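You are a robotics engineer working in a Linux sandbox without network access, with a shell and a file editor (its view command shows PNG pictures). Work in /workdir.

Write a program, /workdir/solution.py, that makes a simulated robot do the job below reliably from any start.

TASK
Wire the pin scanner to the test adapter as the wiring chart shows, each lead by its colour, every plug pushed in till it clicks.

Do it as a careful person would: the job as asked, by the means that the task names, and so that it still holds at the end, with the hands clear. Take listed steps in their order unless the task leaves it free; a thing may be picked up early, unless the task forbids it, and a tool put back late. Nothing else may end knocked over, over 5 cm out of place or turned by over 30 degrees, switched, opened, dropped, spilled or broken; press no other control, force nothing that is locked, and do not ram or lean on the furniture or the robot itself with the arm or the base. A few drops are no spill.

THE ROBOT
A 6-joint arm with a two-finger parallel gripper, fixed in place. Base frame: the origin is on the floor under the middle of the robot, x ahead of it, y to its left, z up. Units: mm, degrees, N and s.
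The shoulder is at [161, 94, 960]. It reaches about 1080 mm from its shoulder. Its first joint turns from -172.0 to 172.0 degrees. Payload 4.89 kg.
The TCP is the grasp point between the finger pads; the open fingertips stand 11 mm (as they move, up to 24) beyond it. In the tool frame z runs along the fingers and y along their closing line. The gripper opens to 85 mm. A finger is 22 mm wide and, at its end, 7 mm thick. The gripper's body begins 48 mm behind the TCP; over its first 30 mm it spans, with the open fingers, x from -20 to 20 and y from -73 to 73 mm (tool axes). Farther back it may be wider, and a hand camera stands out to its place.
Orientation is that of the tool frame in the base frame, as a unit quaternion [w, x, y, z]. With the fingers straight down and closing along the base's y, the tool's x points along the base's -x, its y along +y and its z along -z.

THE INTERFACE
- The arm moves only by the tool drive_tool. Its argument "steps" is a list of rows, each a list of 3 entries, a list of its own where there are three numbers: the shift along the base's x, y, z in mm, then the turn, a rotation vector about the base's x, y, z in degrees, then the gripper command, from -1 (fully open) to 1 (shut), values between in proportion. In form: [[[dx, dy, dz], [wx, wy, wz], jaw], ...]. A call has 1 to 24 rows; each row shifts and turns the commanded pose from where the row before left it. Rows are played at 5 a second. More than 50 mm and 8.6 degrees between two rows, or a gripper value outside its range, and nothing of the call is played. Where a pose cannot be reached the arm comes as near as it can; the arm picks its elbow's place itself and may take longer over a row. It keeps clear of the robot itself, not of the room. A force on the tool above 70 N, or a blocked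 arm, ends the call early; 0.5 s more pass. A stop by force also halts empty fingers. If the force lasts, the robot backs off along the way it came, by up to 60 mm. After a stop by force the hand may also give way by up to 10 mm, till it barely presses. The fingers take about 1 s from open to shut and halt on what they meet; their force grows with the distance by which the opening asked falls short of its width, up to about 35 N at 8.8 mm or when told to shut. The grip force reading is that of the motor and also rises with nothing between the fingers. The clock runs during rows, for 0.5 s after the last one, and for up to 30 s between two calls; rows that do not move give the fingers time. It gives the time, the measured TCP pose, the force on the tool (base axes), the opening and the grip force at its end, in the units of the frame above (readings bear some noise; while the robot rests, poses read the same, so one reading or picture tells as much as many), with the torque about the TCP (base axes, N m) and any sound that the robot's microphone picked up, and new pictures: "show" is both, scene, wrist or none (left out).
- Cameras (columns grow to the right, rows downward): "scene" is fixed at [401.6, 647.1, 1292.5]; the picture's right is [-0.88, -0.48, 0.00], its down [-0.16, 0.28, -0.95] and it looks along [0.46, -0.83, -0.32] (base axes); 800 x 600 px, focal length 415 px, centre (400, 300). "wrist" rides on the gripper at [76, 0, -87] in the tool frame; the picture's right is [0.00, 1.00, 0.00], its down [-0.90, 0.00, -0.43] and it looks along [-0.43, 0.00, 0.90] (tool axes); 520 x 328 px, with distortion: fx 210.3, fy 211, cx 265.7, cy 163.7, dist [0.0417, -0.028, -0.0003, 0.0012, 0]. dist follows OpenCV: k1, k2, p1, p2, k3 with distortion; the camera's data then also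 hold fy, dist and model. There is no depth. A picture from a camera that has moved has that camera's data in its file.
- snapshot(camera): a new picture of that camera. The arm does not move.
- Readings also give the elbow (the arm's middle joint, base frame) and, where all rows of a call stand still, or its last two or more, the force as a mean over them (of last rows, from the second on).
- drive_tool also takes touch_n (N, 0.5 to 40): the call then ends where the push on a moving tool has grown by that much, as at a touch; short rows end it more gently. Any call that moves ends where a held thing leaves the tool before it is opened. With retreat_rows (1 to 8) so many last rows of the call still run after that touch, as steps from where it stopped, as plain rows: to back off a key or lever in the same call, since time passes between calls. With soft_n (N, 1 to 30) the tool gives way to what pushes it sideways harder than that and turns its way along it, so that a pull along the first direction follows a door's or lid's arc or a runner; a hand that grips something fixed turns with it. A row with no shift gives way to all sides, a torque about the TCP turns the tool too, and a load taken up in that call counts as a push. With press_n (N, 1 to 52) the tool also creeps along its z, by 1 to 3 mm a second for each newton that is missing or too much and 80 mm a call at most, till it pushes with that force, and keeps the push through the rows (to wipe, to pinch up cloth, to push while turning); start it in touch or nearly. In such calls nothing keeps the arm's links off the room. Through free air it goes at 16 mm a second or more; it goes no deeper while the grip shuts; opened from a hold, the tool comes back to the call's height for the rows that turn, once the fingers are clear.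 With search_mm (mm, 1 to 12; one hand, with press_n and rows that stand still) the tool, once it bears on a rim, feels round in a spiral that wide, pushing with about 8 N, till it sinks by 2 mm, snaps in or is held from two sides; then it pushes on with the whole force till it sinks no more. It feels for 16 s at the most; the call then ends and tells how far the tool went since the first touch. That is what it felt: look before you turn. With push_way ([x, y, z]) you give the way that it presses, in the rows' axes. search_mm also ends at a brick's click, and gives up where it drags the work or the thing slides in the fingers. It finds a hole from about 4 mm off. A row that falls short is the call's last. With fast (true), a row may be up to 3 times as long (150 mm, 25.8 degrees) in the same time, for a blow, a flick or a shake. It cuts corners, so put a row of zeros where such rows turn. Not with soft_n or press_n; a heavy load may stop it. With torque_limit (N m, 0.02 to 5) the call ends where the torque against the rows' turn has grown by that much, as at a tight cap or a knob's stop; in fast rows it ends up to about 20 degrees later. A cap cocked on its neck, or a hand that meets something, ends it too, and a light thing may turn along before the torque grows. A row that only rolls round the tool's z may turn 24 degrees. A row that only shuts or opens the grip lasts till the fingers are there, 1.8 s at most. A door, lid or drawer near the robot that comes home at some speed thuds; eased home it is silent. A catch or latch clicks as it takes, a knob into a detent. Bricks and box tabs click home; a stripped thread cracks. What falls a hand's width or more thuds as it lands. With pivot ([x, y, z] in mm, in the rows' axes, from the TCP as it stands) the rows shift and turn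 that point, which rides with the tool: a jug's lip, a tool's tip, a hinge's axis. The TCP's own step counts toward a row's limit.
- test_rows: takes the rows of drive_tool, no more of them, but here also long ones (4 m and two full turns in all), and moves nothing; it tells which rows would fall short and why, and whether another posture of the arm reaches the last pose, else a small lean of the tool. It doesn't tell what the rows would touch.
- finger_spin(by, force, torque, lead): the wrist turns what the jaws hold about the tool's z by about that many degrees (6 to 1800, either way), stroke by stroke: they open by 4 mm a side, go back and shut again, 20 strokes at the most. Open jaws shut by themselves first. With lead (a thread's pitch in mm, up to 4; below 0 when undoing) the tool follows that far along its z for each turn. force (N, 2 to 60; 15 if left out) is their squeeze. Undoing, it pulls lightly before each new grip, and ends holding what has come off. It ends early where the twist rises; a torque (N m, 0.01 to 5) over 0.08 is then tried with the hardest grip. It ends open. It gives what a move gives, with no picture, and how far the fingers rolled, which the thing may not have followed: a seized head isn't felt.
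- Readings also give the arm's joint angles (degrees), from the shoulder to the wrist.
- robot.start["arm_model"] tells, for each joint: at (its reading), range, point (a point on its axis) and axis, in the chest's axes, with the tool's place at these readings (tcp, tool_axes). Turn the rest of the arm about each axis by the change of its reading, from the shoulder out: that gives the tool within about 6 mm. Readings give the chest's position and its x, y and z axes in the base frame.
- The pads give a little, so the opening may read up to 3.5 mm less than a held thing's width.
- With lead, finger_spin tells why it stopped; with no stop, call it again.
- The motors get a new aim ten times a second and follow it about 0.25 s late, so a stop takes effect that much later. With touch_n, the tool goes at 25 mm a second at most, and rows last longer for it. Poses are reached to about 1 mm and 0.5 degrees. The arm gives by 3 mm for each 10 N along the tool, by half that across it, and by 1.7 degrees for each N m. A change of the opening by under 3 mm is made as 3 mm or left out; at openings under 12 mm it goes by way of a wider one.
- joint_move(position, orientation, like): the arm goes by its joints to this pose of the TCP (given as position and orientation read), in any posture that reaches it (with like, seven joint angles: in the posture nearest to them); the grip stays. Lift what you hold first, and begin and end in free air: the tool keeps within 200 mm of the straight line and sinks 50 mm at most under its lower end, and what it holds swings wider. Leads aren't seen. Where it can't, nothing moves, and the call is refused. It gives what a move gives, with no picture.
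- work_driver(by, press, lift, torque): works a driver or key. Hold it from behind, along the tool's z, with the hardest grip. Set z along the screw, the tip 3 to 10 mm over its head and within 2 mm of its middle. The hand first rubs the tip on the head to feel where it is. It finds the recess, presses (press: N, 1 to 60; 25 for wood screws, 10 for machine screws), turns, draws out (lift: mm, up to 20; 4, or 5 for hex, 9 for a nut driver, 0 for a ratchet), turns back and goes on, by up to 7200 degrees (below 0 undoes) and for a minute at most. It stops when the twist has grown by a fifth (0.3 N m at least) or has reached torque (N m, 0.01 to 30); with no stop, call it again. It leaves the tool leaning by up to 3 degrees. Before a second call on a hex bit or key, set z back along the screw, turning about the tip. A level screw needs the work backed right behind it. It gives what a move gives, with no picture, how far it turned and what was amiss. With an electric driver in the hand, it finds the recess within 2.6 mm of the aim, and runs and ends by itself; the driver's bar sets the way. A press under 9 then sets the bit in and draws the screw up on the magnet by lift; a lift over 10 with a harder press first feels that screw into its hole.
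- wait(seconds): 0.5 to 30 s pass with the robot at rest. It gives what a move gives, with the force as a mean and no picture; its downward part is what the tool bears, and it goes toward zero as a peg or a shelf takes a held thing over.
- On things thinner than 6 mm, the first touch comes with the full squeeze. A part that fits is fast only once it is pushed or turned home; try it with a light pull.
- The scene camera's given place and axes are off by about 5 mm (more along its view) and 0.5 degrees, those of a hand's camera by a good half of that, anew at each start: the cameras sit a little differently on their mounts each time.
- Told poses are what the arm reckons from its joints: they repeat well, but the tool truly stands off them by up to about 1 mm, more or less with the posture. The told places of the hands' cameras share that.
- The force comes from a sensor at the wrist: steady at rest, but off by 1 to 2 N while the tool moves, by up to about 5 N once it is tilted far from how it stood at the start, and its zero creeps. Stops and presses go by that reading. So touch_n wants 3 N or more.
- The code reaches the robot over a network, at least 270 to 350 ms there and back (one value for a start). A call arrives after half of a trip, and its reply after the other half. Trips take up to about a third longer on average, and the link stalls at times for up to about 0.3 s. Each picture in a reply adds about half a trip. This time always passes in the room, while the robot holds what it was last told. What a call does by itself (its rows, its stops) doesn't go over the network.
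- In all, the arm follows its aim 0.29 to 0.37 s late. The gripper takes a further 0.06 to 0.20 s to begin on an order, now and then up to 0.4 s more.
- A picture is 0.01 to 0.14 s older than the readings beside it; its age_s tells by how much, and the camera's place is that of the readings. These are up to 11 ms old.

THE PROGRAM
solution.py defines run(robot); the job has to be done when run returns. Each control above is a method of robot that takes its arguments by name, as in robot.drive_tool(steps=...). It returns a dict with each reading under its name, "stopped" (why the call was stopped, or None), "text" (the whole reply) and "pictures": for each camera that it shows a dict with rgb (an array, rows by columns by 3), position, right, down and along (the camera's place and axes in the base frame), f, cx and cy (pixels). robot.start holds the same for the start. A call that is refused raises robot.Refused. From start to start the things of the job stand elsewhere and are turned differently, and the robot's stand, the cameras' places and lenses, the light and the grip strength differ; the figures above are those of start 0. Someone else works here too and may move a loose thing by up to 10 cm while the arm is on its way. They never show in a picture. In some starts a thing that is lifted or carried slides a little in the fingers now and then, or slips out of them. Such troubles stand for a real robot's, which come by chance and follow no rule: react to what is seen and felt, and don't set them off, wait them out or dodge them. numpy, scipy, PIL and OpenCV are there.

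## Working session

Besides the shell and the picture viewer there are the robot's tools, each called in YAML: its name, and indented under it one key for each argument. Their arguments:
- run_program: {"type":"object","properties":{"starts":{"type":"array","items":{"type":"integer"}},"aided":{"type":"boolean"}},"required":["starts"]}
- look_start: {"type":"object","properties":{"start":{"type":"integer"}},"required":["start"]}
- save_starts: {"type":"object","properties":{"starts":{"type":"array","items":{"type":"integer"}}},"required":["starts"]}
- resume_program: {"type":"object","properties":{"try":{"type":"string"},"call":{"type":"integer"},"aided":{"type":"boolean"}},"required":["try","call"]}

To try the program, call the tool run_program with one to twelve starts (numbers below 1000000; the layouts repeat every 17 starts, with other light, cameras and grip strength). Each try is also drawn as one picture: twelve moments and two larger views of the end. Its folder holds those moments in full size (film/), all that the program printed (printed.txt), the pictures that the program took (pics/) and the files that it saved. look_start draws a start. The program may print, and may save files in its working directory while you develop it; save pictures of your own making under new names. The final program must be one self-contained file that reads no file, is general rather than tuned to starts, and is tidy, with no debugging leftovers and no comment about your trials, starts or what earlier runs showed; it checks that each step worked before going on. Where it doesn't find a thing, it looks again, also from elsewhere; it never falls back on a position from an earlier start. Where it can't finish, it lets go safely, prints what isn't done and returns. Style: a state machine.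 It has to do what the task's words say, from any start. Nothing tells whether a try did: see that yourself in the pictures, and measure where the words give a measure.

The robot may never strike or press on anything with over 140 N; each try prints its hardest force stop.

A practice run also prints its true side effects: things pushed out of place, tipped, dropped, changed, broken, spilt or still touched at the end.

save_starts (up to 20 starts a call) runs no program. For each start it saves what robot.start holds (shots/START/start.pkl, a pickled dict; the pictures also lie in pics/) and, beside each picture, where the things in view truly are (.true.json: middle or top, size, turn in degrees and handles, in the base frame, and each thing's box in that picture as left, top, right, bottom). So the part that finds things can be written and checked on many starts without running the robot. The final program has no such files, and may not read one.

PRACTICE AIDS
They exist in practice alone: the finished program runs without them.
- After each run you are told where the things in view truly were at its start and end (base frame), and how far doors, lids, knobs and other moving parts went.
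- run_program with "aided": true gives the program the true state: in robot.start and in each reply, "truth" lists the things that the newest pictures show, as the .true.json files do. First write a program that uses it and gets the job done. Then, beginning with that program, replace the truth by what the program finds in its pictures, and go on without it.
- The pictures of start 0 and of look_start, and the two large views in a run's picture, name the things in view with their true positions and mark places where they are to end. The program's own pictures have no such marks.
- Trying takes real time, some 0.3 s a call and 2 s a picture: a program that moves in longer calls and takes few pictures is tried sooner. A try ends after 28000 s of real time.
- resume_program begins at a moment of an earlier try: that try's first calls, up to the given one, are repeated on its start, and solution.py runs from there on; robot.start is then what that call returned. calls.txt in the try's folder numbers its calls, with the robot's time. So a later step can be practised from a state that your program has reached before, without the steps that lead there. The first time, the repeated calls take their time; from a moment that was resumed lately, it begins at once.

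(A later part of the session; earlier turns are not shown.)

resume_program:
  try: "006_start8"
  call: 11
  aided: true

```text
start 8: the program ran to its end; ended at 116 s after 35 calls; force stops 0; side effects: none; picture: runs/007_start8/film.png
truly, at the start (base frame, mm): red lead middle [766.0, -371.0, 743.0]; red plug middle [749.0, -226.0, 747.0], turned 125.0 degrees; red plug middle [820.0, -235.0, 747.0], turned 7.0 degrees; blue lead middle [813.0, 106.0, 743.0]; blue plug middle [794.0, -46.0, 747.0], turned 26.0 degrees; blue plug middle [860.0, -19.0, 747.0], turned -163.0 degrees; yellow lead middle [814.0, -256.0, 743.0]; yellow plug middle [703.0, -159.0, 747.0], turned 37.0 degrees; yellow plug middle [767.0, -126.0, 747.0], turned 31.0 degrees; green lead middle [750.0, 206.0, 743.0]; green plug middle [688.0, 73.0, 747.0], turned 13.0 degrees; green plug middle [759.0, 60.0, 747.0], turned 163.0 degrees
truly, at the end (base frame, mm): red lead middle [766.0, -371.0, 743.0]; red plug middle [749.0, -226.0, 747.0], turned 125.0 degrees; red plug middle [820.0, -235.0, 747.0], turned 7.0 degrees; blue lead middle [817.0, 114.0, 752.0]; blue plug middle [883.0, 33.0, 785.0], turned 101.0 degrees; blue plug middle [861.0, -18.0, 747.0], turned 25.0 degrees; yellow lead middle [814.0, -256.0, 743.0]; yellow plug middle [703.0, -159.0, 747.0], turned 37.0 degrees; yellow plug middle [767.0, -126.0, 747.0], turned 31.0 degrees; green lead middle [750.0, 206.0, 743.0]; green plug middle [688.0, 73.0, 747.0], turned 13.0 degrees; green plug middle [759.0, 60.0, 747.0], turned 156.0 degrees; wiring chart middle [1158.0, -147.0, 873.0], turned -97.0 degrees
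Plug(colour='blue', centre=array([794.48324685, -44.25902598, 746.47098474]), yaw=np.float64(-67.5081896706396), pitch=np.float64(-0.5562004490374245), misfit=0.011927249679599038)
roll 0 tip [ 843.5 -171.2  741.6] [ 0.  0. -1.]
roll -10 tip [ 861.3 -172.7  744.5] [ 0.17  0.   -0.98]
roll -18 tip [ 873.1 -172.2  747.3] [ 0.31  0.   -0.95]
touch 81.4 [793.4, -41.7, 765.7] F [1.2, -0.6, 0.7] T [0.04, 0.13, -0.01] w 22.1 {'stopped in row 12': "the force on the tool changed by as much as was asked; the commanded pose now lies on the row's line, as far along as the tool got"}
[793.22108922 -41.21067559 765.18233205]
shut 83.3 [793.4, -41.6, 765.9] F [1.19, -0.28, 0.68] T [0.02, 0.09, 0.0] w 14.0 {}
pre 89.7 [861.0, 33.1, 803.3] F [0.2, -0.7, -0.6] T [0.07, -0.01, 0.01] w 14.0 {}
    [([866.0, 33.0, 784.0], 90), ([861.0, -18.0, 747.0], 90)]
pre 91.3 [866.8, 34.0, 802.4] F [0.0, -0.2, -1.1] T [-0.01, -0.04, 0.02] w 14.0 {}
search 96.7 [880.2, 32.6, 804.6] F [-8.07, -0.95, 0.82] T [-0.04, 0.05, 0.0] w 14.0 {'the tool went since the first touch': [10.6, -1.1, 2.9], 'heard': 'snap', 'stopped in row 10': 'it sank and bears again, or is held from two sides; the commanded pose is now the measured one'}
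    [([883.0, 33.0, 786.0], 88), ([861.0, -18.0, 747.0], 90)]
open 98.9 [880.2, 32.6, 804.6] F [0.32, -0.15, -0.46] T [-0.05, 0.08, -0.01] w 22.8 {}
    [([883.0, 33.0, 785.0], 89), ([861.0, -18.0, 747.0], 90)]
shut 102.6 [849.7, 32.7, 803.6] F [1.06, -0.05, -0.46] T [-0.02, 0.11, 0.01] w 7.6 {}
push 104.3 [849.7, 33.1, 803.2] F [-6.89, -0.57, 0.47] T [-0.06, 0.17, 0.02] w 7.6 {}
push 105.9 [849.8, 32.7, 802.6] F [-12.55, 0.01, 0.82] T [-0.02, 0.33, 0.04] w 7.6 {}
push 107.4 [850.0, 32.8, 802.4] F [-19.44, -1.05, 1.68] T [-0.04, 0.42, -0.01] w 7.6 {}
push 109.0 [850.4, 32.7, 802.0] F [-22.74, -1.0, 2.15] T [-0.05, 0.42, -0.02] w 8.1 {}
push 110.5 [852.6, 32.8, 801.5] F [-23.26, -1.09, 0.79] T [-0.02, 0.56, -0.01] w 8.5 {}
push 112.1 [853.7, 32.4, 801.5] F [-24.51, -1.13, 0.25] T [0.02, 0.48, 0.01] w 8.7 {}
    [([883.0, 33.0, 785.0], 91), ([861.0, -18.0, 747.0], 90)]
open 116.2 [853.7, 32.3, 801.4] F [0.57, -0.1, -0.58] T [0.03, 0.09, 0.01] w 22.1 {}
    [([883.0, 33.0, 785.0], 91), ([861.0, -18.0, 747.0], 90)]
```

```bash
cd /workdir; D=$(ls -d runs/* | tail -1); head -9 $D/printed.txt
```

```text
Plug(colour='blue', centre=array([794.48324685, -44.25902598, 746.47098474]), yaw=np.float64(-67.5081896706396), pitch=np.float64(-0.5562004490374245), misfit=0.011927249679599038)
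roll 0 tip [ 843.5 -171.2  741.6] [ 0.  0. -1.]
roll -10 tip [ 861.3 -172.7  744.5] [ 0.17  0.   -0.98]
roll -18 tip [ 873.1 -172.2  747.3] [ 0.31  0.   -0.95]
touch 81.4 [793.4, -41.7, 765.7] F [1.2, -0.6, 0.7] T [0.04, 0.13, -0.01] w 22.1 {'stopped in row 12': "the force on the tool changed by as much as was asked; the commanded pose now lies on the row's line, as far along as the tool got"}
[793.22108922 -41.21067559 765.18233205]
shut 83.3 [793.4, -41.6, 765.9] F [1.19, -0.28, 0.68] T [0.02, 0.09, 0.0] w 14.0 {}
pre 89.7 [861.0, 33.1, 803.3] F [0.2, -0.7, -0.6] T [0.07, -0.01, 0.01] w 14.0 {}
    [([866.0, 33.0, 784.0], 90), ([861.0, -18.0, 747.0], 90)]
```

```bash
cd /workdir; ls; ls dev runs | head -80; cat dev/p1.py
```

```text
dev
pics
runs
shots
solution.py
start0
v
dev:
cam.py
lib0.py
load6.py
mont.py
p1.py
p2.py
p3.py
rec.py
t1.py
t2.py
t3.py
t4.py
t5.py
t6.py

runs:
002_start0
003_start0
004_start0
005_start1
005_start12
005_start14
005_start16
005_start2
005_start3
005_start4
005_start5
005_start6
005_start7
005_start8
005_start9
006_start11
006_start12
006_start13
006_start15
006_start6
006_start8
007_start8
"""Wire the pin scanner to the test adapter as the wiring chart shows.

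The wrist camera finds the two rows of sockets, reads the chart and maps the leads.
Each plug is then gripped by its barrel, lined up with its socket and pushed till it
clicks. Units are mm, degrees and N, in the base frame unless said otherwise.
"""
from dataclasses import dataclass
from itertools import product

import cv2
import numpy as np
from scipy import ndimage
from scipy.optimize import least_squares, linear_sum_assignment
from scipy.spatial import cKDTree
from scipy.spatial.transform import Rotation

UP = np.array([0.0, 0.0, 1.0])

# Hue and saturation of each lead's colour in a white-balanced picture.
COLOURS = {"red": (0, 0.58), "yellow": (48, 0.62), "green": (143, 0.44), "blue": (222, 0.58)}

# The two boxes.
LABELS = {"scanner": "1234", "adapter": "ABCD"}
BOX_WIDTH, BOX_DEPTH, BOX_HEIGHT = 200.0, 120.0, 75.0
SOCKET_PITCH, SOCKET_HEIGHT = 45, 45.0
HOLE_RADIUS, RING_RADIUS = 3.5, 8.0
SOCKET_SHADES = {"scanner": (0.25, 0.8, 1.0), "adapter": (0.25, 1.0, 0.45)}  # hole, ring, face

# A plug, along its axis from the middle of its barrel.
BARREL_HALF, BARREL_RADIUS = 14.0, 7.0
SLEEVE_END, COLLAR_END, PIN_END = -25.0, 18.0, 27.0
CABLE_RADIUS = 2.0

FINGERTIP = 24.0  # how far the nearly shut fingers end beyond the TCP


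# ----------------------------------------------------------------------------- geometry

def heading_vector(yaw):
    return np.array([np.cos(np.radians(yaw)), np.sin(np.radians(yaw)), 0.0])


def heading_of(vector):
    return float(np.degrees(np.arctan2(vector[1], vector[0])))


def wrap(angle):
    return (angle + 180.0) % 360.0 - 180.0


def hand_attitude(yaw, tilt=0.0, roll=0.0):
    """Fingers down and the camera looking toward yaw; tilt swings the fingertips forward."""
    return Rotation.from_euler("ZXY", [yaw, roll, 180.0 - tilt], degrees=True)


def plane_grid(origin, across, down, columns, rows):
    return origin + columns[None, :, None] * across + rows[:, None, None] * down


def peak(score):
    """Column, row (to a fraction of a cell) and height of a map's maximum."""
    row, col = np.unravel_index(np.argmax(score), score.shape)

    def refine(line, i):
        if not 0 < i < len(line) - 1:
            return float(i)
        bend = line[i - 1] - 2 * line[i] + line[i + 1]
        return i + (0.5 * (line[i - 1] - line[i + 1]) / bend if bend < 0 else 0.0)

    return refine(score[row], col), refine(score[:, col], row), float(score[row, col])


@dataclass
class Box:
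    """A box, given by the middle of its row of sockets and the way that plugs go in."""
    name: str
    middle: np.ndarray
    yaw: float

    @property
    def inward(self):
        return heading_vector(self.yaw)

    @property
    def left(self):
        return heading_vector(self.yaw + 90)

    def socket(self, index):
        return self.middle + (1.5 - index) * SOCKET_PITCH * self.left

    @property
    def axes(self):
        return np.array([self.inward, self.left, UP])

    @property
    def centre(self):
        return self.middle + np.array([BOX_DEPTH / 2, 0, BOX_HEIGHT / 2 - SOCKET_HEIGHT]) @ self.axes

    def edges(self):
        """Points along the box's edges."""
        cube = np.array(list(product(np.linspace(-0.5, 0.5, 7), repeat=3)))
        cube = cube[(np.abs(cube) == 0.5).sum(1) >= 2]
        return self.centre + (cube * [BOX_DEPTH, BOX_WIDTH, BOX_HEIGHT]) @ self.axes

    def distance(self, points):
        """Signed distance of points from the box."""
        excess = np.abs((points - self.centre) @ self.axes.T)
        excess -= np.array([BOX_DEPTH, BOX_WIDTH, BOX_HEIGHT]) / 2
        return np.linalg.norm(np.maximum(excess, 0), axis=-1) + np.minimum(excess.max(-1), 0)


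# ------------------------------------------------------------------------------- camera

class View:
    """A wrist picture. mount corrects the camera's told place (3 shifts, 3 turns)."""

    def __init__(self, reply, mount):
        picture = reply["pictures"]["wrist"]
        self.rgb = np.asarray(picture["rgb"], np.float32)
        self.grey = self.rgb.mean(2)
        self.told_centre = np.array(picture["position"], float)
        self.told_axes = np.array([picture["right"], picture["down"], picture["along"]], float)
        self.lens = np.array([[picture["f"], 0, picture["cx"]],
                              [0, picture.get("fy", picture["f"]), picture["cy"]], [0, 0, 1.0]])
        self.distortion = np.array(picture.get("dist", np.zeros(5)), float)
        self.tcp, self.attitude = pose_of(reply)
        self.opening = reply["grip_width"]
        self.remount(mount)

        white = np.median(self.rgb[self.grey >= np.percentile(self.grey, 60)], axis=0) + 1
        balanced = cv2.GaussianBlur(self.rgb * (white.mean() / white), (0, 0), 0.6)
        self.white = float(white.mean())
        self.value = balanced.max(2)
        self.hue = cv2.cvtColor(balanced, cv2.COLOR_RGB2HSV)[..., 0]
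        self.saturation = (self.value - balanced.min(2)) / (self.value + 12)

    def remount(self, mount):
        self.centre = self.told_centre + mount[:3] @ self.told_axes
        self.axes = Rotation.from_rotvec(mount[3:], degrees=True).as_matrix() @ self.told_axes

    def project(self, points):
        local = (np.asarray(points, float) - self.centre) @ self.axes.T
        depth = np.maximum(local[..., 2], 1e-3)
        x, y = local[..., 0] / depth, local[..., 1] / depth
        k1, k2, p1, p2, k3 = self.distortion
        shrink = np.minimum(1, 8 / np.maximum(np.hypot(x, y), 1e-9))
        x, y = x * shrink, y * shrink
        r2 = np.minimum(x * x + y * y, 2.6)  # the lens model holds within the picture only
        gain = 1 + r2 * (k1 + r2 * (k2 + r2 * k3))
        u = x * gain + 2 * p1 * x * y + p2 * (r2 + 2 * x * x)
        v = y * gain + p1 * (r2 + 2 * y * y) + 2 * p2 * x * y
        return np.stack([u * self.lens[0, 0] + self.lens[0, 2],
                         v * self.lens[1, 1] + self.lens[1, 2]], -1)

    def rays(self, pixels):
        flat = cv2.undistortPoints(np.asarray(pixels, float).reshape(-1, 1, 2),
                                   self.lens, self.distortion).reshape(-1, 2)
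        rays = np.c_[flat, np.ones(len(flat))] @ self.axes
        return rays / np.linalg.norm(rays, axis=1, keepdims=True)

    def sample(self, image, points, outside=0.0):
        """The image's values where a 2-d array of points appears."""
        pixels = self.project(points).astype(np.float32)
        return cv2.remap(image, pixels[..., 0], pixels[..., 1], cv2.INTER_LINEAR,
                         borderValue=outside)

    def tint(self, colour):
        """How strongly each pixel shows this colour; a lead's own pixels reach 1 or more."""
        hue, saturation = COLOURS[colour]
        match = np.clip((30 - np.abs(wrap(self.hue - hue))) / 12, 0, 1)
        return (match * self.saturation / (0.8 * saturation)).astype(np.float32)


def pose_of(reply):
    w, x, y, z = reply["orientation"]
    return np.array(reply["position"], float), Rotation.from_quat([x, y, z, w])


# ------------------------------------------------------------------------------ sockets

def spot_adapter(view):
    """Rough places of dark blue blocks that may be the adapter, ranged by their size."""
    blue = (np.abs(view.hue - 218) < 25) & (view.saturation > 0.16) & (view.value < view.white)
    blue = cv2.morphologyEx(cv2.medianBlur(blue.astype(np.uint8), 9), cv2.MORPH_OPEN,
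                            np.ones((9, 9), np.uint8))
    count, labels, stats, _ = cv2.connectedComponentsWithStats(blue)
    places = []
    for i in sorted(range(1, count), key=lambda k: -stats[k, cv2.CC_STAT_AREA]):
        rays = view.rays(np.argwhere(labels == i)[:, ::-1])
        if len(rays) < 400 or rays[:, 2].max() > -0.15:
            continue
        flat = rays[:, :2] / -rays[:, 2:]
        middle, size, _ = cv2.minAreaRect(flat.astype(np.float32))
        places.append(view.centre + np.array([*middle, -1.0]) * 1.1 * BOX_WIDTH / max(size))
    return places


def socket_template(name, cell):
    steps = np.arange(-round(10 / cell), round(10 / cell) + 1) * cell
    radius = np.hypot(*np.meshgrid(steps, steps))
    hole, ring, face = SOCKET_SHADES[name]
    edges = [HOLE_RADIUS - 1, HOLE_RADIUS + 1, RING_RADIUS - 1, RING_RADIUS + 1]
    return np.interp(radius, edges, [hole, ring, ring, face]).astype(np.float32)


def find_boxes(view, guess, yaw_guess):
    """Search upright planes round the guess for each box's row of four sockets."""
    columns, rows = np.arange(-320.0, 321), np.arange(-50.0, 111)
    best = {name: (0.55, None) for name in LABELS}
    for yaw, scale in product(yaw_guess + np.arange(-20, 21, 4), 1.02 ** np.arange(-18, 19)):
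        origin = view.centre + scale * (guess - view.centre)
        right = heading_vector(yaw - 90)
        face = view.sample(view.grey, plane_grid(origin, right, -UP, columns, rows))
        for name in LABELS:
            match = cv2.matchTemplate(face, socket_template(name, 1.0), cv2.TM_CCOEFF_NORMED)
            span = match.shape[1] - 3 * SOCKET_PITCH
            four = np.array([match[:, k * SOCKET_PITCH:k * SOCKET_PITCH + span] for k in range(4)])
            col, row, score = peak((four.mean(0) + four.min(0)) / 2)
            if score > best[name][0]:
                across = columns[0] + col + 10 + 1.5 * SOCKET_PITCH
                middle = origin + across * right - (rows[0] + row + 10) * UP
                best[name] = (score, Box(name, middle, float(yaw)))
    return {name: box for name, (_, box) in best.items() if box}


def find_socket(view, box, index, reach):
    """Where on the box's face the view shows this socket, or None."""
    cell = 0.4
    steps = np.arange(-round((10 + reach) / cell), round((10 + reach) / cell) + 1) * cell
    grid = plane_grid(box.socket(index), -box.left, -UP, steps, steps)
    match = cv2.matchTemplate(view.sample(view.grey, grid), socket_template(box.name, cell),
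                              cv2.TM_CCOEFF_NORMED)
    col, row, score = peak(match)
    across, down = (np.array([col, row]) - (len(match) - 1) / 2) * cell
    if score < 0.75 or max(abs(across), abs(down)) > reach - cell:
        return None
    return box.socket(index) - across * box.left - down * UP


def adjust_rig(views, boxes, mount, reach):
    """Fit the boxes and the camera's mount to the sockets that the views show."""
    names = list(boxes)
    sightings = []
    for view in views:
        view.remount(mount)
        for name, index in product(names, range(4)):
            seen = find_socket(view, boxes[name], index, reach)
            if seen is not None:
                sightings.append((view, name, index, view.project(seen)))

    def unpack(x):
        return {name: Box(name, x[6 + 4 * k:9 + 4 * k], x[9 + 4 * k])
                for k, name in enumerate(names)}

    def misfit(x):
        fitted = unpack(x)
        for view in views:
            view.remount(x[:6])
        errors = [(view.project(fitted[name].socket(index)) - pixel) / 0.3
                  for view, name, index, pixel in sightings]
        return np.concatenate(errors + [x[:3] / 2.0, x[3:6] / 0.25, (x[6:] - start[6:]) / 30])

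    start = np.concatenate([mount] + [[*boxes[name].middle, boxes[name].yaw] for name in names])
    x = least_squares(misfit, start, loss="soft_l1", f_scale=2.0).x
    counts = [sum(name == sighting[1] for sighting in sightings) for name in names]
    return unpack(x), x[:6], min(counts)
```

```bash
cd /workdir; cat dev/p2.py
```

```text
# -------------------------------------------------------------------------------- chart

def find_bars(view, colour):
    """Straight level bars of a colour, each as the rays to its left and its right end."""
    count, labels = cv2.connectedComponents((view.tint(colour) > 0.45).astype(np.uint8))
    bars = []
    for i in range(1, count):
        pixels = np.argwhere(labels == i)[:, ::-1].astype(float)
        if len(pixels) < 100:
            continue
        offsets = pixels - pixels.mean(0)
        long, short = np.linalg.svd(offsets, full_matrices=False)[2]
        along = offsets @ long
        if np.ptp(along) > 60 and np.ptp(along) > 10 * np.ptp(offsets @ short) and abs(long[0]) > 0.85:
            ends = view.rays([pixels.mean(0) + along.min() * long, pixels.mean(0) + along.max() * long])
            bars.append(ends if np.cross(ends[1], ends[0])[2] > 0 else ends[::-1])
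    return bars


def find_chart_rows(view):
    """The chart's colour bars from top to bottom, as (colour, rays to the ends), or None."""
    best, rows = 0.15, None
    for bars in product(*(find_bars(view, colour) for colour in COLOURS)):
        ordered = sorted(zip(COLOURS, bars), key=lambda row: -row[1][:, 2].sum())
        ends = np.array([bar for _, bar in ordered])
        unevenness = np.abs(np.diff(ends, 2, axis=0)).max() / np.linalg.norm(ends[0, 0] - ends[0, 1])
        if unevenness < best:
            best, rows = unevenness, ordered
    return rows


def glyph(ink):
    """The largest mark that is clear of the edges, scaled to a fixed size and unit norm."""
    count, labels, stats, _ = cv2.connectedComponentsWithStats((ink > 0.5).astype(np.uint8))
    marks = [(area, x, y, w, h) for x, y, w, h, area in stats[1:]
             if w < 0.95 * ink.shape[1] and 0.35 * len(ink) < h < 0.95 * len(ink) and w > 0.3 * h]
    if not marks:
        return np.zeros(24 * 24)
    _, x, y, w, h = max(marks)
    patch = cv2.GaussianBlur(cv2.resize(ink[y:y + h, x:x + w], (24, 24)), (0, 0), 1.2).ravel()
    return (patch - patch.mean()) / (np.linalg.norm(patch - patch.mean()) + 1e-6)


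def printed_glyph(character):
    ink = np.zeros((100, 100), np.float32)
    cv2.putText(ink, character, (20, 78), cv2.FONT_HERSHEY_SIMPLEX, 2.6, 1.0, 9)
    if character == "1":
        cv2.line(ink, (33, 78), (63, 78), 1.0, 9)
    return glyph(ink)


def read_chart(view, rows):
    """For each colour, the index of its socket on each box; None if a label is unclear."""
    rays = np.concatenate([bar for _, bar in rows]) @ view.axes.T
    sheet = np.array([[end, row] for row in range(4) for end in (0.0, 1.0)])
    warp = cv2.findHomography(sheet, rays[:, :2] / rays[:, 2:])[0]
    wiring = {colour: {} for colour, _ in rows}
    for name, middle in (("scanner", -0.105), ("adapter", 1.105)):
        marks = []
        for row in range(4):
            cell = plane_grid(np.array([middle, row, 1.0]), np.eye(3)[0], np.eye(3)[1],
                              np.linspace(-0.09, 0.09, 48), np.linspace(-0.38, 0.38, 48))
            grey = view.sample(view.grey, view.centre + 100 * cell @ warp.T @ view.axes)
            dark, paper = np.percentile(grey, (3, 80))
            marks.append(glyph(np.clip((paper - grey) / (paper - dark + 1), 0, 1).astype(np.float32)))
        likeness = np.array(marks) @ np.array([printed_glyph(c) for c in LABELS[name]]).T
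        for row, index in zip(*linear_sum_assignment(-likeness)):
            if likeness[row, index] < max(0.5, likeness[row].max()):
                return None
            wiring[rows[row][0]][name] = int(index)
    return wiring


# ------------------------------------------------------------------------- hand's shape

def fingertip(opening):
    """How far the fingers end beyond the TCP; they swing on links 57 mm long."""
    return FINGERTIP - 57.0 + np.sqrt(57.0 ** 2 - (opening / 2 - 5.5) ** 2)


def hand_parts(opening):
    """Convex parts of one half of the hand: outline in the tool's (y, z), half depth in x."""
    y, z = opening / 2, fingertip(opening)

    def link(a, b, radius):
        angles = np.radians(np.arange(0, 360, 30))
        circle = radius * np.c_[np.cos(angles), np.sin(angles)]
        return cv2.convexHull(np.r_[circle + a, circle + b].astype(np.float32))[:, 0]

    knuckle, elbow = (y + 7.5, z - 44.5), (y + 25.5, z - 51)
    crank = (np.interp(opening, (0, 40, 85), (55.5, 61, 62)), np.interp(opening, (0, 85), (-64, -88)))
    return [(np.array([(y, z), (y + 7, z), (y + 7, z - 38), (y, z - 38)]), 11.0),
            (np.array([(y + 7, z - 6), (y + 14, z - 24), (y + 14, z - 42), (y + 7, z - 42)]), 8.0),
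            (link(knuckle, elbow, 6.5), 13.5),
            (link(elbow, crank, 6.0), 13.5),
            (link(knuckle, (13, -78), 6.0), 19.5),
            (np.array([(0, -62), (40, -62), (45, -140), (0, -140)]), 38.0)]


def hand_shadow(view):
    """The pixels that the hand hides."""
    hidden = np.zeros(view.grey.shape, np.uint8)
    for (outline, half), side in product(hand_parts(view.opening), (-1, 1)):
        corners = [(x, side * y, z) for y, z in outline for x in (-half, half) if z > -100]
        fill_hull(hidden, view.project(view.tcp + view.attitude.apply(corners)))
    return hidden


def fill_hull(mask, pixels):
    cv2.fillConvexPoly(mask, cv2.convexHull(np.round(pixels).astype(np.int32)), 1)


# -------------------------------------------------------------------------------- leads

@dataclass
class Plug:
    colour: str
    centre: np.ndarray  # the middle of the barrel
    yaw: float  # where the pin points
    pitch: float = 0.0
    misfit: float = 0.0

    @property
    def axis(self):
        pitch = np.radians(self.pitch)
        return np.cos(pitch) * heading_vector(self.yaw) + np.sin(pitch) * UP

    def ring(self, along, radius):
        side = heading_vector(self.yaw + 90)
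        angles = np.radians(np.arange(0, 360, 15))[:, None]
        return self.centre + along * self.axis + radius * (
            np.cos(angles) * side + np.sin(angles) * np.cross(self.axis, side))

    def outline_distance(self, view, pixels):
        """Signed distance of pixels from the outline of the plug's coloured parts."""
        def part(front, back):
            rim = view.project(np.r_[self.ring(*front), self.ring(*back)])
            hull = rim[cv2.convexHull(rim.astype(np.float32), returnPoints=False)[:, 0]]
            edges = np.roll(hull, -1, 0) - hull
            normals = edges[:, ::-1] * [1, -1] / (np.linalg.norm(edges, axis=1)[:, None] + 1e-9)
            return (pixels @ normals.T - (hull * normals).sum(1)).max(1)

        distance = np.min([part((BARREL_HALF, BARREL_RADIUS - 0.2), (-BARREL_HALF, BARREL_RADIUS - 0.2)),
                           part((-BARREL_HALF, 4.5), (SLEEVE_END, 2.7)),
                           part((SLEEVE_END, CABLE_RADIUS), (SLEEVE_END - 14, CABLE_RADIUS))], 0)
        if (view.centre - self.centre) @ self.axis > BARREL_HALF + 10:
            distance = np.maximum(distance, -part((COLLAR_END, 5.8), (BARREL_HALF, 5.8)))
        return distance


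class LeadView:
    """A view split into the leads' colours, with the pixels where no loose lead can be seen."""

    def __init__(self, view, boxes=(), seated=()):
        self.view = view
        hidden = hand_shadow(view)
        for box in boxes:
            fill_hull(hidden, view.project(box.edges()))
        for plug in seated:
            fill_hull(hidden, view.project(np.r_[plug.ring(COLLAR_END, 8), plug.ring(-18, 8)]))
        hidden[[0, -1]] = hidden[:, [0, -1]] = 1
        self.visible = 1 - cv2.dilate(hidden, np.ones((5, 5), np.uint8)).astype(np.float32)
        self.tints = {colour: view.tint(colour) * self.visible for colour in COLOURS}


def fit_plug(guess, scenes, spread):
    """Fit a plug's outline to the views; spread is the doubt in (x, y, z, yaw, pitch)."""
    patches, obscured = [], []
    for scene in scenes:
        zone = np.zeros(scene.visible.shape, np.uint8)
        fill_hull(zone, scene.view.project(np.r_[guess.ring(21, 12), guess.ring(-19, 12),
                                                 guess.ring(-31, 5)]))
        others = sum(tint for colour, tint in scene.tints.items() if colour != guess.colour)
        covered = cv2.dilate((others > 0.3).astype(np.uint8), np.ones((3, 3), np.uint8))
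        rows, cols = np.nonzero(zone * scene.visible * (1 - covered))
        ends = guess.centre + np.array([[[-20.0], [0.0], [16.0]]]) * guess.axis
        if len(rows) > 60 and scene.view.sample(scene.visible, ends).mean() > 0.6:
            tint = scene.tints[guess.colour][rows, cols]
            full = max(0.95 * np.percentile(tint, 88), 0.75)
            patches.append((scene.view, np.c_[cols, rows].astype(float), np.minimum(tint / full, 1)))
            obscured.append(covered[zone > 0].mean())
    if not patches:
        return None

    def posed(x):
        return Plug(guess.colour, guess.centre + x[:3], wrap(guess.yaw + x[3]), guess.pitch + x[4])

    def cover(x):
        return np.concatenate([0.5 - 0.5 * np.tanh(posed(x).outline_distance(view, pixels) - 0.7 * np.tanh(x[5]))
                               for view, pixels, _ in patches])

    seen = np.concatenate([tint for _, _, tint in patches])
    x = least_squares(lambda x: np.r_[(cover(x) - seen) / 0.8, x[:5] / spread, x[5] / 0.4],
                      np.zeros(6), method="lm", ftol=1e-4, max_nfev=140).x
    plug, drawn = posed(x), cover(x)
    plug.misfit = float(np.sum((drawn - seen) ** 2) / (drawn.sum() + 1) + 0.2 * np.mean(obscured))
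    return plug


def plug_candidates(scene, colour, height):
    """Places and headings where a view shows something like a barrel lying at this height."""
    view = scene.view
    reach = 1.25 * (view.centre[2] - height)
    steps = np.arange(-reach, reach)
    origin = np.array([*view.centre[:2], height])
    solid = np.clip((scene.tints[colour] - 0.4) / 0.4, 0, 1)
    flat = view.sample(solid, plane_grid(origin, np.eye(3)[1], np.eye(3)[0], steps, steps))
    mass = cv2.GaussianBlur(flat, (0, 0), 6)
    spots = np.argwhere((mass > 0.42) & (mass < 0.93) & (mass == ndimage.maximum_filter(mass, 15)))

    inside = [(a, b) for a in range(-12, 13, 4) for b in (-4.5, 0, 4.5)]
    tail = [(a, 0) for a in range(-36, -16, 3)]
    outside = ([(a, b) for a in range(-12, 13, 6) for b in (-12, 12)]
               + [(a, b) for a in (21, 24, 27) for b in (-3, 0, 3)]
               + [(a, b) for a in (-26, -30, -34) for b in (-7, 7)])
    probes = np.array(inside + tail + outside, float)
    weights = np.concatenate([np.full(len(group), share / len(group))
                              for group, share in ((inside, 0.7), (tail, 0.3), (outside, -1.0))])
    trials = np.array(list(product(range(0, 360, 8), range(-9, 10, 3), (-2, 0, 2))), float)
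    turn = np.exp(1j * np.radians(trials[:, 0]))
    shift = turn * (trials[:, 1] + 1j * trials[:, 2])
    pattern = shift[:, None] + turn[:, None] * (probes[:, 0] + 1j * probes[:, 1])
    found = []
    for row, col in spots:
        scores = ndimage.map_coordinates(flat, [row + pattern.real, col + pattern.imag], order=1) @ weights
        best = np.argmax(scores)
        if scores[best] > 0.45:
            offset = [steps[row] + shift[best].real, steps[col] + shift[best].imag, 0]
            rank = scores[best] - 0.3 * np.linalg.norm(offset) / reach
            found.append((rank, Plug(colour, origin + offset, wrap(trials[best, 0]))))
    return found


def find_plugs(scenes, colour, table):
    """The loose plugs of a colour that the views show, the clearest first."""
    guesses = [found for scene in scenes for found in plug_candidates(scene, colour, table + BARREL_RADIUS)]
    plugs = []
    for _, guess in sorted(guesses, key=lambda found: -found[0])[:12]:
        if all(np.linalg.norm(guess.centre - plug.centre) > 12 for plug in plugs):
            plug = fit_plug(guess, scenes, np.array([10, 10, 1.5, 15, 4]))
            if plug and plug.misfit < 0.2 and all(
                    np.linalg.norm(plug.centre - other.centre) > 12 for other in plugs):
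                plugs.append(plug)
    return sorted(plugs, key=lambda plug: plug.misfit)


def trace_lead(scenes, colour, table):
    """Points along the middle of a lead, with heights from where the views agree."""
    ridges, gaps = [], []
    for scene in scenes:
        mask = (scene.tints[colour] > 0.35).astype(np.uint8)
        count, labels, stats, _ = cv2.connectedComponentsWithStats(mask)
        depth = cv2.distanceTransform(mask, cv2.DIST_L2, 5)
        widest = 16 * scene.view.lens[0, 0] / (scene.view.centre[2] - table)
        slender = (stats[:, cv2.CC_STAT_AREA] > 25) & (ndimage.maximum(depth, labels, range(count)) < widest)
        ridge = (mask > 0) & slender[labels] & (depth > ndimage.maximum_filter(depth, 3) - 0.45)
        ridges.append(np.argwhere(ridge)[:, ::-1])
        gaps.append(cv2.distanceTransform(1 - ridge.astype(np.uint8), cv2.DIST_L2, 5))
    heights = np.arange(CABLE_RADIUS, 64, 1.5)
    points = [np.zeros((0, 3))]
    for scene, ridge in zip(scenes, ridges):
        if not len(ridge):
            continue
        rays = scene.view.rays(ridge)
        rays = rays[rays[:, 2] < -0.55]
        if not len(rays):
            continue
        ranges = (table + heights[None, :] - scene.view.centre[2]) / rays[:, 2:]
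        trial = scene.view.centre + ranges[..., None] * rays[:, None, :]
        cost = np.tile(0.04 * heights, (len(rays), 1))
        witnesses = np.zeros_like(cost)
        for other, gap in zip(scenes, gaps):
            if other is not scene:
                sees = other.view.sample(other.visible, trial) > 0.99
                miss = other.view.sample(gap, trial)
                cost += np.where(sees, np.clip(miss, 0.5, 6), 2.0)
                witnesses += sees * np.where(miss < 3, 1, -1)
        best = (np.arange(len(rays)), cost.argmin(1))
        points.append(trial[best][witnesses[best] >= 0])
    points = np.concatenate(points)
    return points[np.unique(np.round(points / 1.5), axis=0, return_index=True)[1]]
```

```bash
cd /workdir; cat dev/p3.py; cat dev/rec.py; cat solution.py | tail -80; cat dev/load6.py; cat dev/t5.py; cat dev/mont.py; cat dev/lib0.py
```

```text
# ---------------------------------------------------------------------------------- arm

class Arm:
    """Moves the tool and keeps the latest readings and all sounds heard."""

    def __init__(self, robot):
        self.robot = robot
        self.reply = robot.start
        self.jaw = -1.0
        self.mount = np.zeros(6)
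        self.sounds = []
        first = View(robot.start, self.mount)
        self.eye = first.attitude.inv().apply(first.centre - first.tcp)
        gaze = first.attitude.inv().apply(first.axes[2])
        self.gaze_tilt = float(np.degrees(np.arctan2(-gaze[0], gaze[2])))

    @property
    def position(self):
        return pose_of(self.reply)[0]

    @property
    def attitude(self):
        return pose_of(self.reply)[1]

    @property
    def force(self):
        return np.array(self.reply.get("mean force", self.reply["ft_force"]), float)

    @property
    def opening(self):
        return self.reply["grip_width"]

    def drive(self, moves, **options):
        """Play (shift, turn) rows. True if nothing stopped them."""
        steps = [[[float(v) for v in shift], [float(v) for v in turn], self.jaw]
                 for shift, turn in moves]
        self.reply = self.robot.drive_tool(steps=steps, **options)
        if self.reply.get("heard"):
            self.sounds.append(str(self.reply["heard"]))
        return not self.reply["stopped"]

    def rest(self, rows=2, **options):
        return self.drive([(np.zeros(3), np.zeros(3))] * rows, **options)

    def move(self, position, attitude=None, step=45.0, rest=0, show="none", **options):
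        """Go in a straight line. True if nothing stopped the move."""
        shift = np.asarray(position, float) - self.position
        turn = np.zeros(3)
        if attitude is not None:
            turn = (attitude * self.attitude.inv()).as_rotvec(degrees=True)
        count = int(max(1, np.ceil(np.linalg.norm(shift) / step), np.ceil(np.linalg.norm(turn) / 8)))
        moves = [(shift / count, turn / count)] * count + [(np.zeros(3), np.zeros(3))] * rest
        while len(moves) > 24:
            if not self.drive(moves[:24], **options):
                return False
            moves = moves[24:]
        return self.drive(moves, show=show, **options)

    def set_opening(self, width):
        """The opening that the fingers take up with the next rows."""
        self.jaw = float(np.clip(1 - 2 * width / 85, -1, 1))

    def view(self):
        if not self.reply.get("pictures", {}).get("wrist"):
            self.rest(1, show="wrist")
        return View(self.reply, self.mount)

    def look_at(self, target, distance, yaw, slant, above=15.0):
        """View the target along a line that leans from the vertical by slant.

        The target appears by the angle above clear of the picture's middle, away from the fingers.
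        """
        sight = np.sin(np.radians(slant)) * heading_vector(yaw) - np.cos(np.radians(slant)) * UP
        attitude = hand_attitude(yaw, slant + above - self.gaze_tilt)
        self.move(target - distance * sight - attitude.apply(self.eye), attitude, rest=2, show="wrist")
        return self.view()



import pickle as _pickle
class _Rec:
    def __init__(s, robot):
        s._r=robot; s.start=robot.start; s.Refused=robot.Refused; s.log=[('start',{},robot.start)]
    def __getattr__(s,name):
        f=getattr(s._r,name)
        def g(**k):
            r=f(**k); s.log.append((name,k,r)); return r
        return g
_run=run
def run(robot):
    rec=_Rec(robot)
    try: _run(rec)
    finally: _pickle.dump(rec.log,open('log.pkl','wb'))
        count = int(max(1, np.ceil(np.linalg.norm(shift) / step), np.ceil(np.linalg.norm(turn) / 8)))
        moves = [(shift / count, turn / count)] * count + [(np.zeros(3), np.zeros(3))] * rest
        while len(moves) > 24:
            if not self.drive(moves[:24], **options):
                return False
            moves = moves[24:]
        return self.drive(moves, show=show, **options)

    def set_opening(self, width):
        """The opening that the fingers take up with the next rows."""
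        self.jaw = float(np.clip(1 - 2 * width / 85, -1, 1))

    def view(self):
        if not self.reply.get("pictures", {}).get("wrist"):
            self.rest(1, show="wrist")
        return View(self.reply, self.mount)

    def look_at(self, target, distance, yaw, slant, above=15.0):
        """View the target along a line that leans from the vertical by slant.

        The target appears by the angle above clear of the picture's middle, away from the fingers.
        """
        sight = np.sin(np.radians(slant)) * heading_vector(yaw) - np.cos(np.radians(slant)) * UP
        attitude = hand_attitude(yaw, slant + above - self.gaze_tilt)
        self.move(target - distance * sight - attitude.apply(self.eye), attitude, rest=2, show="wrist")
        return self.view()


def rep(tag,r):
    skip=('text','truth','pictures','chest position','chest axes','elbow',"joints allow a turn about the tool's z of",'orientation','joint angles','stopped','t','position','ft_force','mean force','ft_torque','grip_width','finger_force')
    print(tag,r['t'],r['position'],'F',r.get('mean force',r['ft_force']),'T',r['ft_torque'],'w',r['grip_width'],{k:v for k,v in r.items() if k not in skip and v is not None})
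def plugs(r,c): print('   ',[(t['centre'],t['tilt']) for t in r['truth'] if t['name']==c+' plug'])
def tcp(pt,R,depth=19.5): return np.array(pt,float)-R.apply([0,0,depth])
Z=[0,0,0]
def run(robot):
    a=Arm(robot); a.mount=np.array([-0.88,1.33,-2.54,0.32,0.1,-0.05]); a.set_opening(22)
    sc=[LeadView(a.look_at(np.array([794,-46+d,740.]),205,0,0,20)) for d in (-40,40)]
    p=min(find_plugs(sc,'blue',739.3),key=lambda p:p.centre[0]); print(p)
    for roll in (0,-10,-18):
        R=hand_attitude(90,0,roll)
        low=18*np.sin(np.radians(abs(roll)))+2
        a.move(np.array([828,-172,740+low+30])-R.apply([0,0,24]),R)
        a.move(np.array([828,-172,740+low])-R.apply([0,0,24]),R,touch_n=5)
        a.move(a.position+[60,0,0],step=3,touch_n=4)
        print('roll',roll,'tip',(a.position+R.apply([0,0,24])).round(1),R.apply([0,0,1]).round(2))
        a.move(a.position+[-15,0,30])
    a.move(a.position+[0,0,60])
    R=hand_attitude(p.yaw,10); G=tcp(p.centre,R,19)
    a.move(G+[0,0,90],R)
    a.move(G+[0,0,20],R,rest=1,show='wrist')
    a.move(G+[0,0,-3],R,step=2,touch_n=4); rep('touch',a.reply); print(G)
    a.jaw=1; a.rest(3,show='wrist'); rep('shut',a.reply); z0=a.position[2]
    a.move(G+[0,0,80],step=20)
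    R=hand_attitude(0,10); S=np.array([899.9,10.4+22.5,784.3]); P=tcp(S+[-27,0,0],R,19); P[2]=z0+38
    a.move(P+[-40,0,20],R,rest=1,show='wrist')
    a.move(P+[-8,0,0],R,rest=1,show='wrist'); rep('pre',a.reply); plugs(a.reply,'blue')
    a.move(P+[-3,1.5,-2.5],R,rest=1,show='wrist'); rep('pre',a.reply)
    a.rest(10,press_n=20,search_mm=5,push_way=[1,0,0],show='wrist'); rep('search',a.reply); plugs(a.reply,'blue')
    a.set_opening(22); a.rest(3,show='wrist'); rep('open',a.reply); plugs(a.reply,'blue')
    a.move(P+[9-29,0,0],R,rest=1)
    a.jaw=1; a.rest(3,show='wrist'); rep('shut',a.reply)
    for i in range(6):
        a.move(a.position+[2,0,0],rest=2); rep('push',a.reply)
    a.rest(1,show='wrist'); plugs(a.reply,'blue')
    a.set_opening(22); a.rest(3,show='wrist'); rep('open',a.reply); plugs(a.reply,'blue')

import pickle as _pickle
class _Rec:
    def __init__(s, robot):
        s._r=robot; s.start=robot.start; s.Refused=robot.Refused; s.log=[('start',{},robot.start)]
    def __getattr__(s,name):
        f=getattr(s._r,name)
        def g(**k):
            r=f(**k); s.log.append((name,k,r)); return r
        return g
_run=run
def run(robot):
    rec=_Rec(robot)
    try: _run(rec)
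    finally: _pickle.dump(rec.log,open('log.pkl','wb'))
import pickle,sys,glob,time; sys.path.insert(0,'dev')
from mont import mont
exec(open('dev/p1.py').read())
import os
if os.path.exists('dev/p2.py'): exec(open('dev/p2.py').read())
RIG={6:(900,-90),8:(900,10),11:(850,-40),12:(900,110),13:(850,-40),15:(900,10)}
def load(s):
    L=pickle.load(open(f'runs/006_start{s}/log.pkl','rb')); V=[View(r,np.zeros(6)) for _,_,r in L]
    x,y=RIG[s]; B={'scanner':Box('scanner',np.array([x,y,785.]),0),'adapter':Box('adapter',np.array([x,y-260,785.]),0)}; m=np.zeros(6)
    for reach in (9,4): B,m,n=adjust_rig(V[2:8],B,m,reach)
    for v in V: v.remount(m)
    return L,V,B
exec(open('dev/load6.py').read())
ims=[]
BGR={'red':(0,0,255),'yellow':(0,200,220),'green':(0,160,0),'blue':(255,0,0)}
for s in RIG:
    L,V,B=load(s)
    rows=find_chart_rows(V[8]); print(s,read_chart(V[8],rows))
    table=np.mean([b.middle[2] for b in B.values()])-45
    sc=[LeadView(v,B.values()) for v in V[9:12]]
    T=[t for r in L[9:12] for t in r[2]['truth']]
    t0=time.time(); out=''
    top=np.full((328,1040,3),255,np.uint8); M=B['scanner'].middle-[0,130,0]
    for c in COLOURS:
        for p in find_plugs(sc,c,table):
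            e=min((p.centre+p.axis-t['centre'] for t in T if t['name']==c+' plug'),key=np.linalg.norm)
            out+=f' {c[0]}{e.round(1)}p{p.pitch:.0f}m{p.misfit:.2f}'
        for q in trace_lead(sc,c,table):
            cv2.circle(top,(int(520+q[1]-M[1]),int(320+q[0]-M[0])),1,BGR[c] if q[2]-table<9 else (0,0,0),-1)
    print(out,round(time.time()-t0,1))
    if s in(12,15,8):
        im=V[10].rgb[:,:,::-1].astype(np.uint8).copy(); im[cv2.Canny((sc[1].visible*255).astype(np.uint8),50,100)>0]=(255,0,255)
        ims.append(np.hstack([top,im]))
L=pickle.load(open('runs/003_start0/log.pkl','rb')); row=[]
for i in (0,1,-1):
    v=View(L[i],np.zeros(6)); im=np.clip(v.rgb[:,:,::-1]*1.5,0,255).astype(np.uint8).copy(); im[cv2.Canny(hand_shadow(v)*255,50,100)>0]=(255,0,255); row.append(im)
mont(ims+[np.hstack(row)],1,'v/a.png')
import sys,cv2,numpy as np
def mont(ims,cols,out,scale=1):
    ims=[cv2.imread(i) if isinstance(i,str) else i for i in ims]
    ims=[cv2.resize(i,None,fx=scale,fy=scale,interpolation=cv2.INTER_CUBIC if scale>1 else cv2.INTER_AREA) for i in ims]
    h=max(i.shape[0] for i in ims); w=max(i.shape[1] for i in ims)
    ims=[cv2.copyMakeBorder(i,0,h-i.shape[0],0,w-i.shape[1],cv2.BORDER_CONSTANT) for i in ims]
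    while len(ims)%cols: ims.append(np.zeros_like(ims[0]))
    cv2.imwrite(out,np.vstack([np.hstack(ims[k:k+cols]) for k in range(0,len(ims),cols)]))
if __name__=='__main__':
    mont(sys.argv[4:],int(sys.argv[2]),sys.argv[1],float(sys.argv[3]))
import numpy as np, cv2, pickle, time
from scipy.spatial.transform import Rotation as Rot
DOWN = Rot.from_quat([0,1,0,0])
def ori(yaw=0, pitch=0):
    # pitch>0: fingers lean forward (toward heading)
    return Rot.from_euler('z',yaw,degrees=True)*Rot.from_euler('y',-pitch,degrees=True)*DOWN
def jaw_for(w): return float(np.clip(1-2*w/85,-1,1))
class Arm:
    def __init__(s, robot):
        s.r=robot; s.last=robot.start; s.jaw=-1; s.log=[]
    @property
    def p(s): return np.array(s.last['position'],float)
    @property
    def R(s):
        w,x,y,z=s.last['orientation']; return Rot.from_quat([x,y,z,w])
    def drive(s, rows, **k):
        s.last=s.r.drive_tool(steps=rows, **k)
        if s.last.get('pictures'): s.log.append(s.last)
        return s.last
    def go(s,p,R=None,jaw=None,step=45,rest=0,**k):
        if jaw is not None: s.jaw=jaw
        d=np.array(p,float)-s.p
        w=np.zeros(3) if R is None else (R*s.R.inv()).as_rotvec(degrees=True)
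        n=int(max(1,np.ceil(np.linalg.norm(d)/step),np.ceil(np.linalg.norm(w)/8)))
        rows=[[list(map(float,d/n)),list(map(float,w/n)),s.jaw]]*n+[[[0,0,0],[0,0,0],s.jaw]]*rest
        while len(rows)>24:
            s.drive(rows[:24],**{a:b for a,b in k.items() if a!='show'}); rows=rows[24:]
        return s.drive(rows,**k)
    def save(s,name='log.pkl'): pickle.dump(s.log,open(name,'wb'))
def rep(tag,r):
    skip=('text','truth','pictures','chest position','chest axes','elbow',"joints allow a turn about the tool's z of",'orientation','joint angles','stopped','t','position','ft_force','mean force','ft_torque','grip_width','finger_force')
    print(tag,r['t'],r['position'],'F',r.get('mean force',r['ft_force']),'T',r['ft_torque'],'w',r['grip_width'],{k:v for k,v in r.items() if k not in skip and v is not None})
def plugs(r,c): print('   ',[(t['centre'],t['tilt']) for t in r['truth'] if t['name']==c+' plug'])
def tcp(pt,R,depth=19.5): return np.array(pt,float)-R.apply([0,0,depth])
Z=[0,0,0]
```

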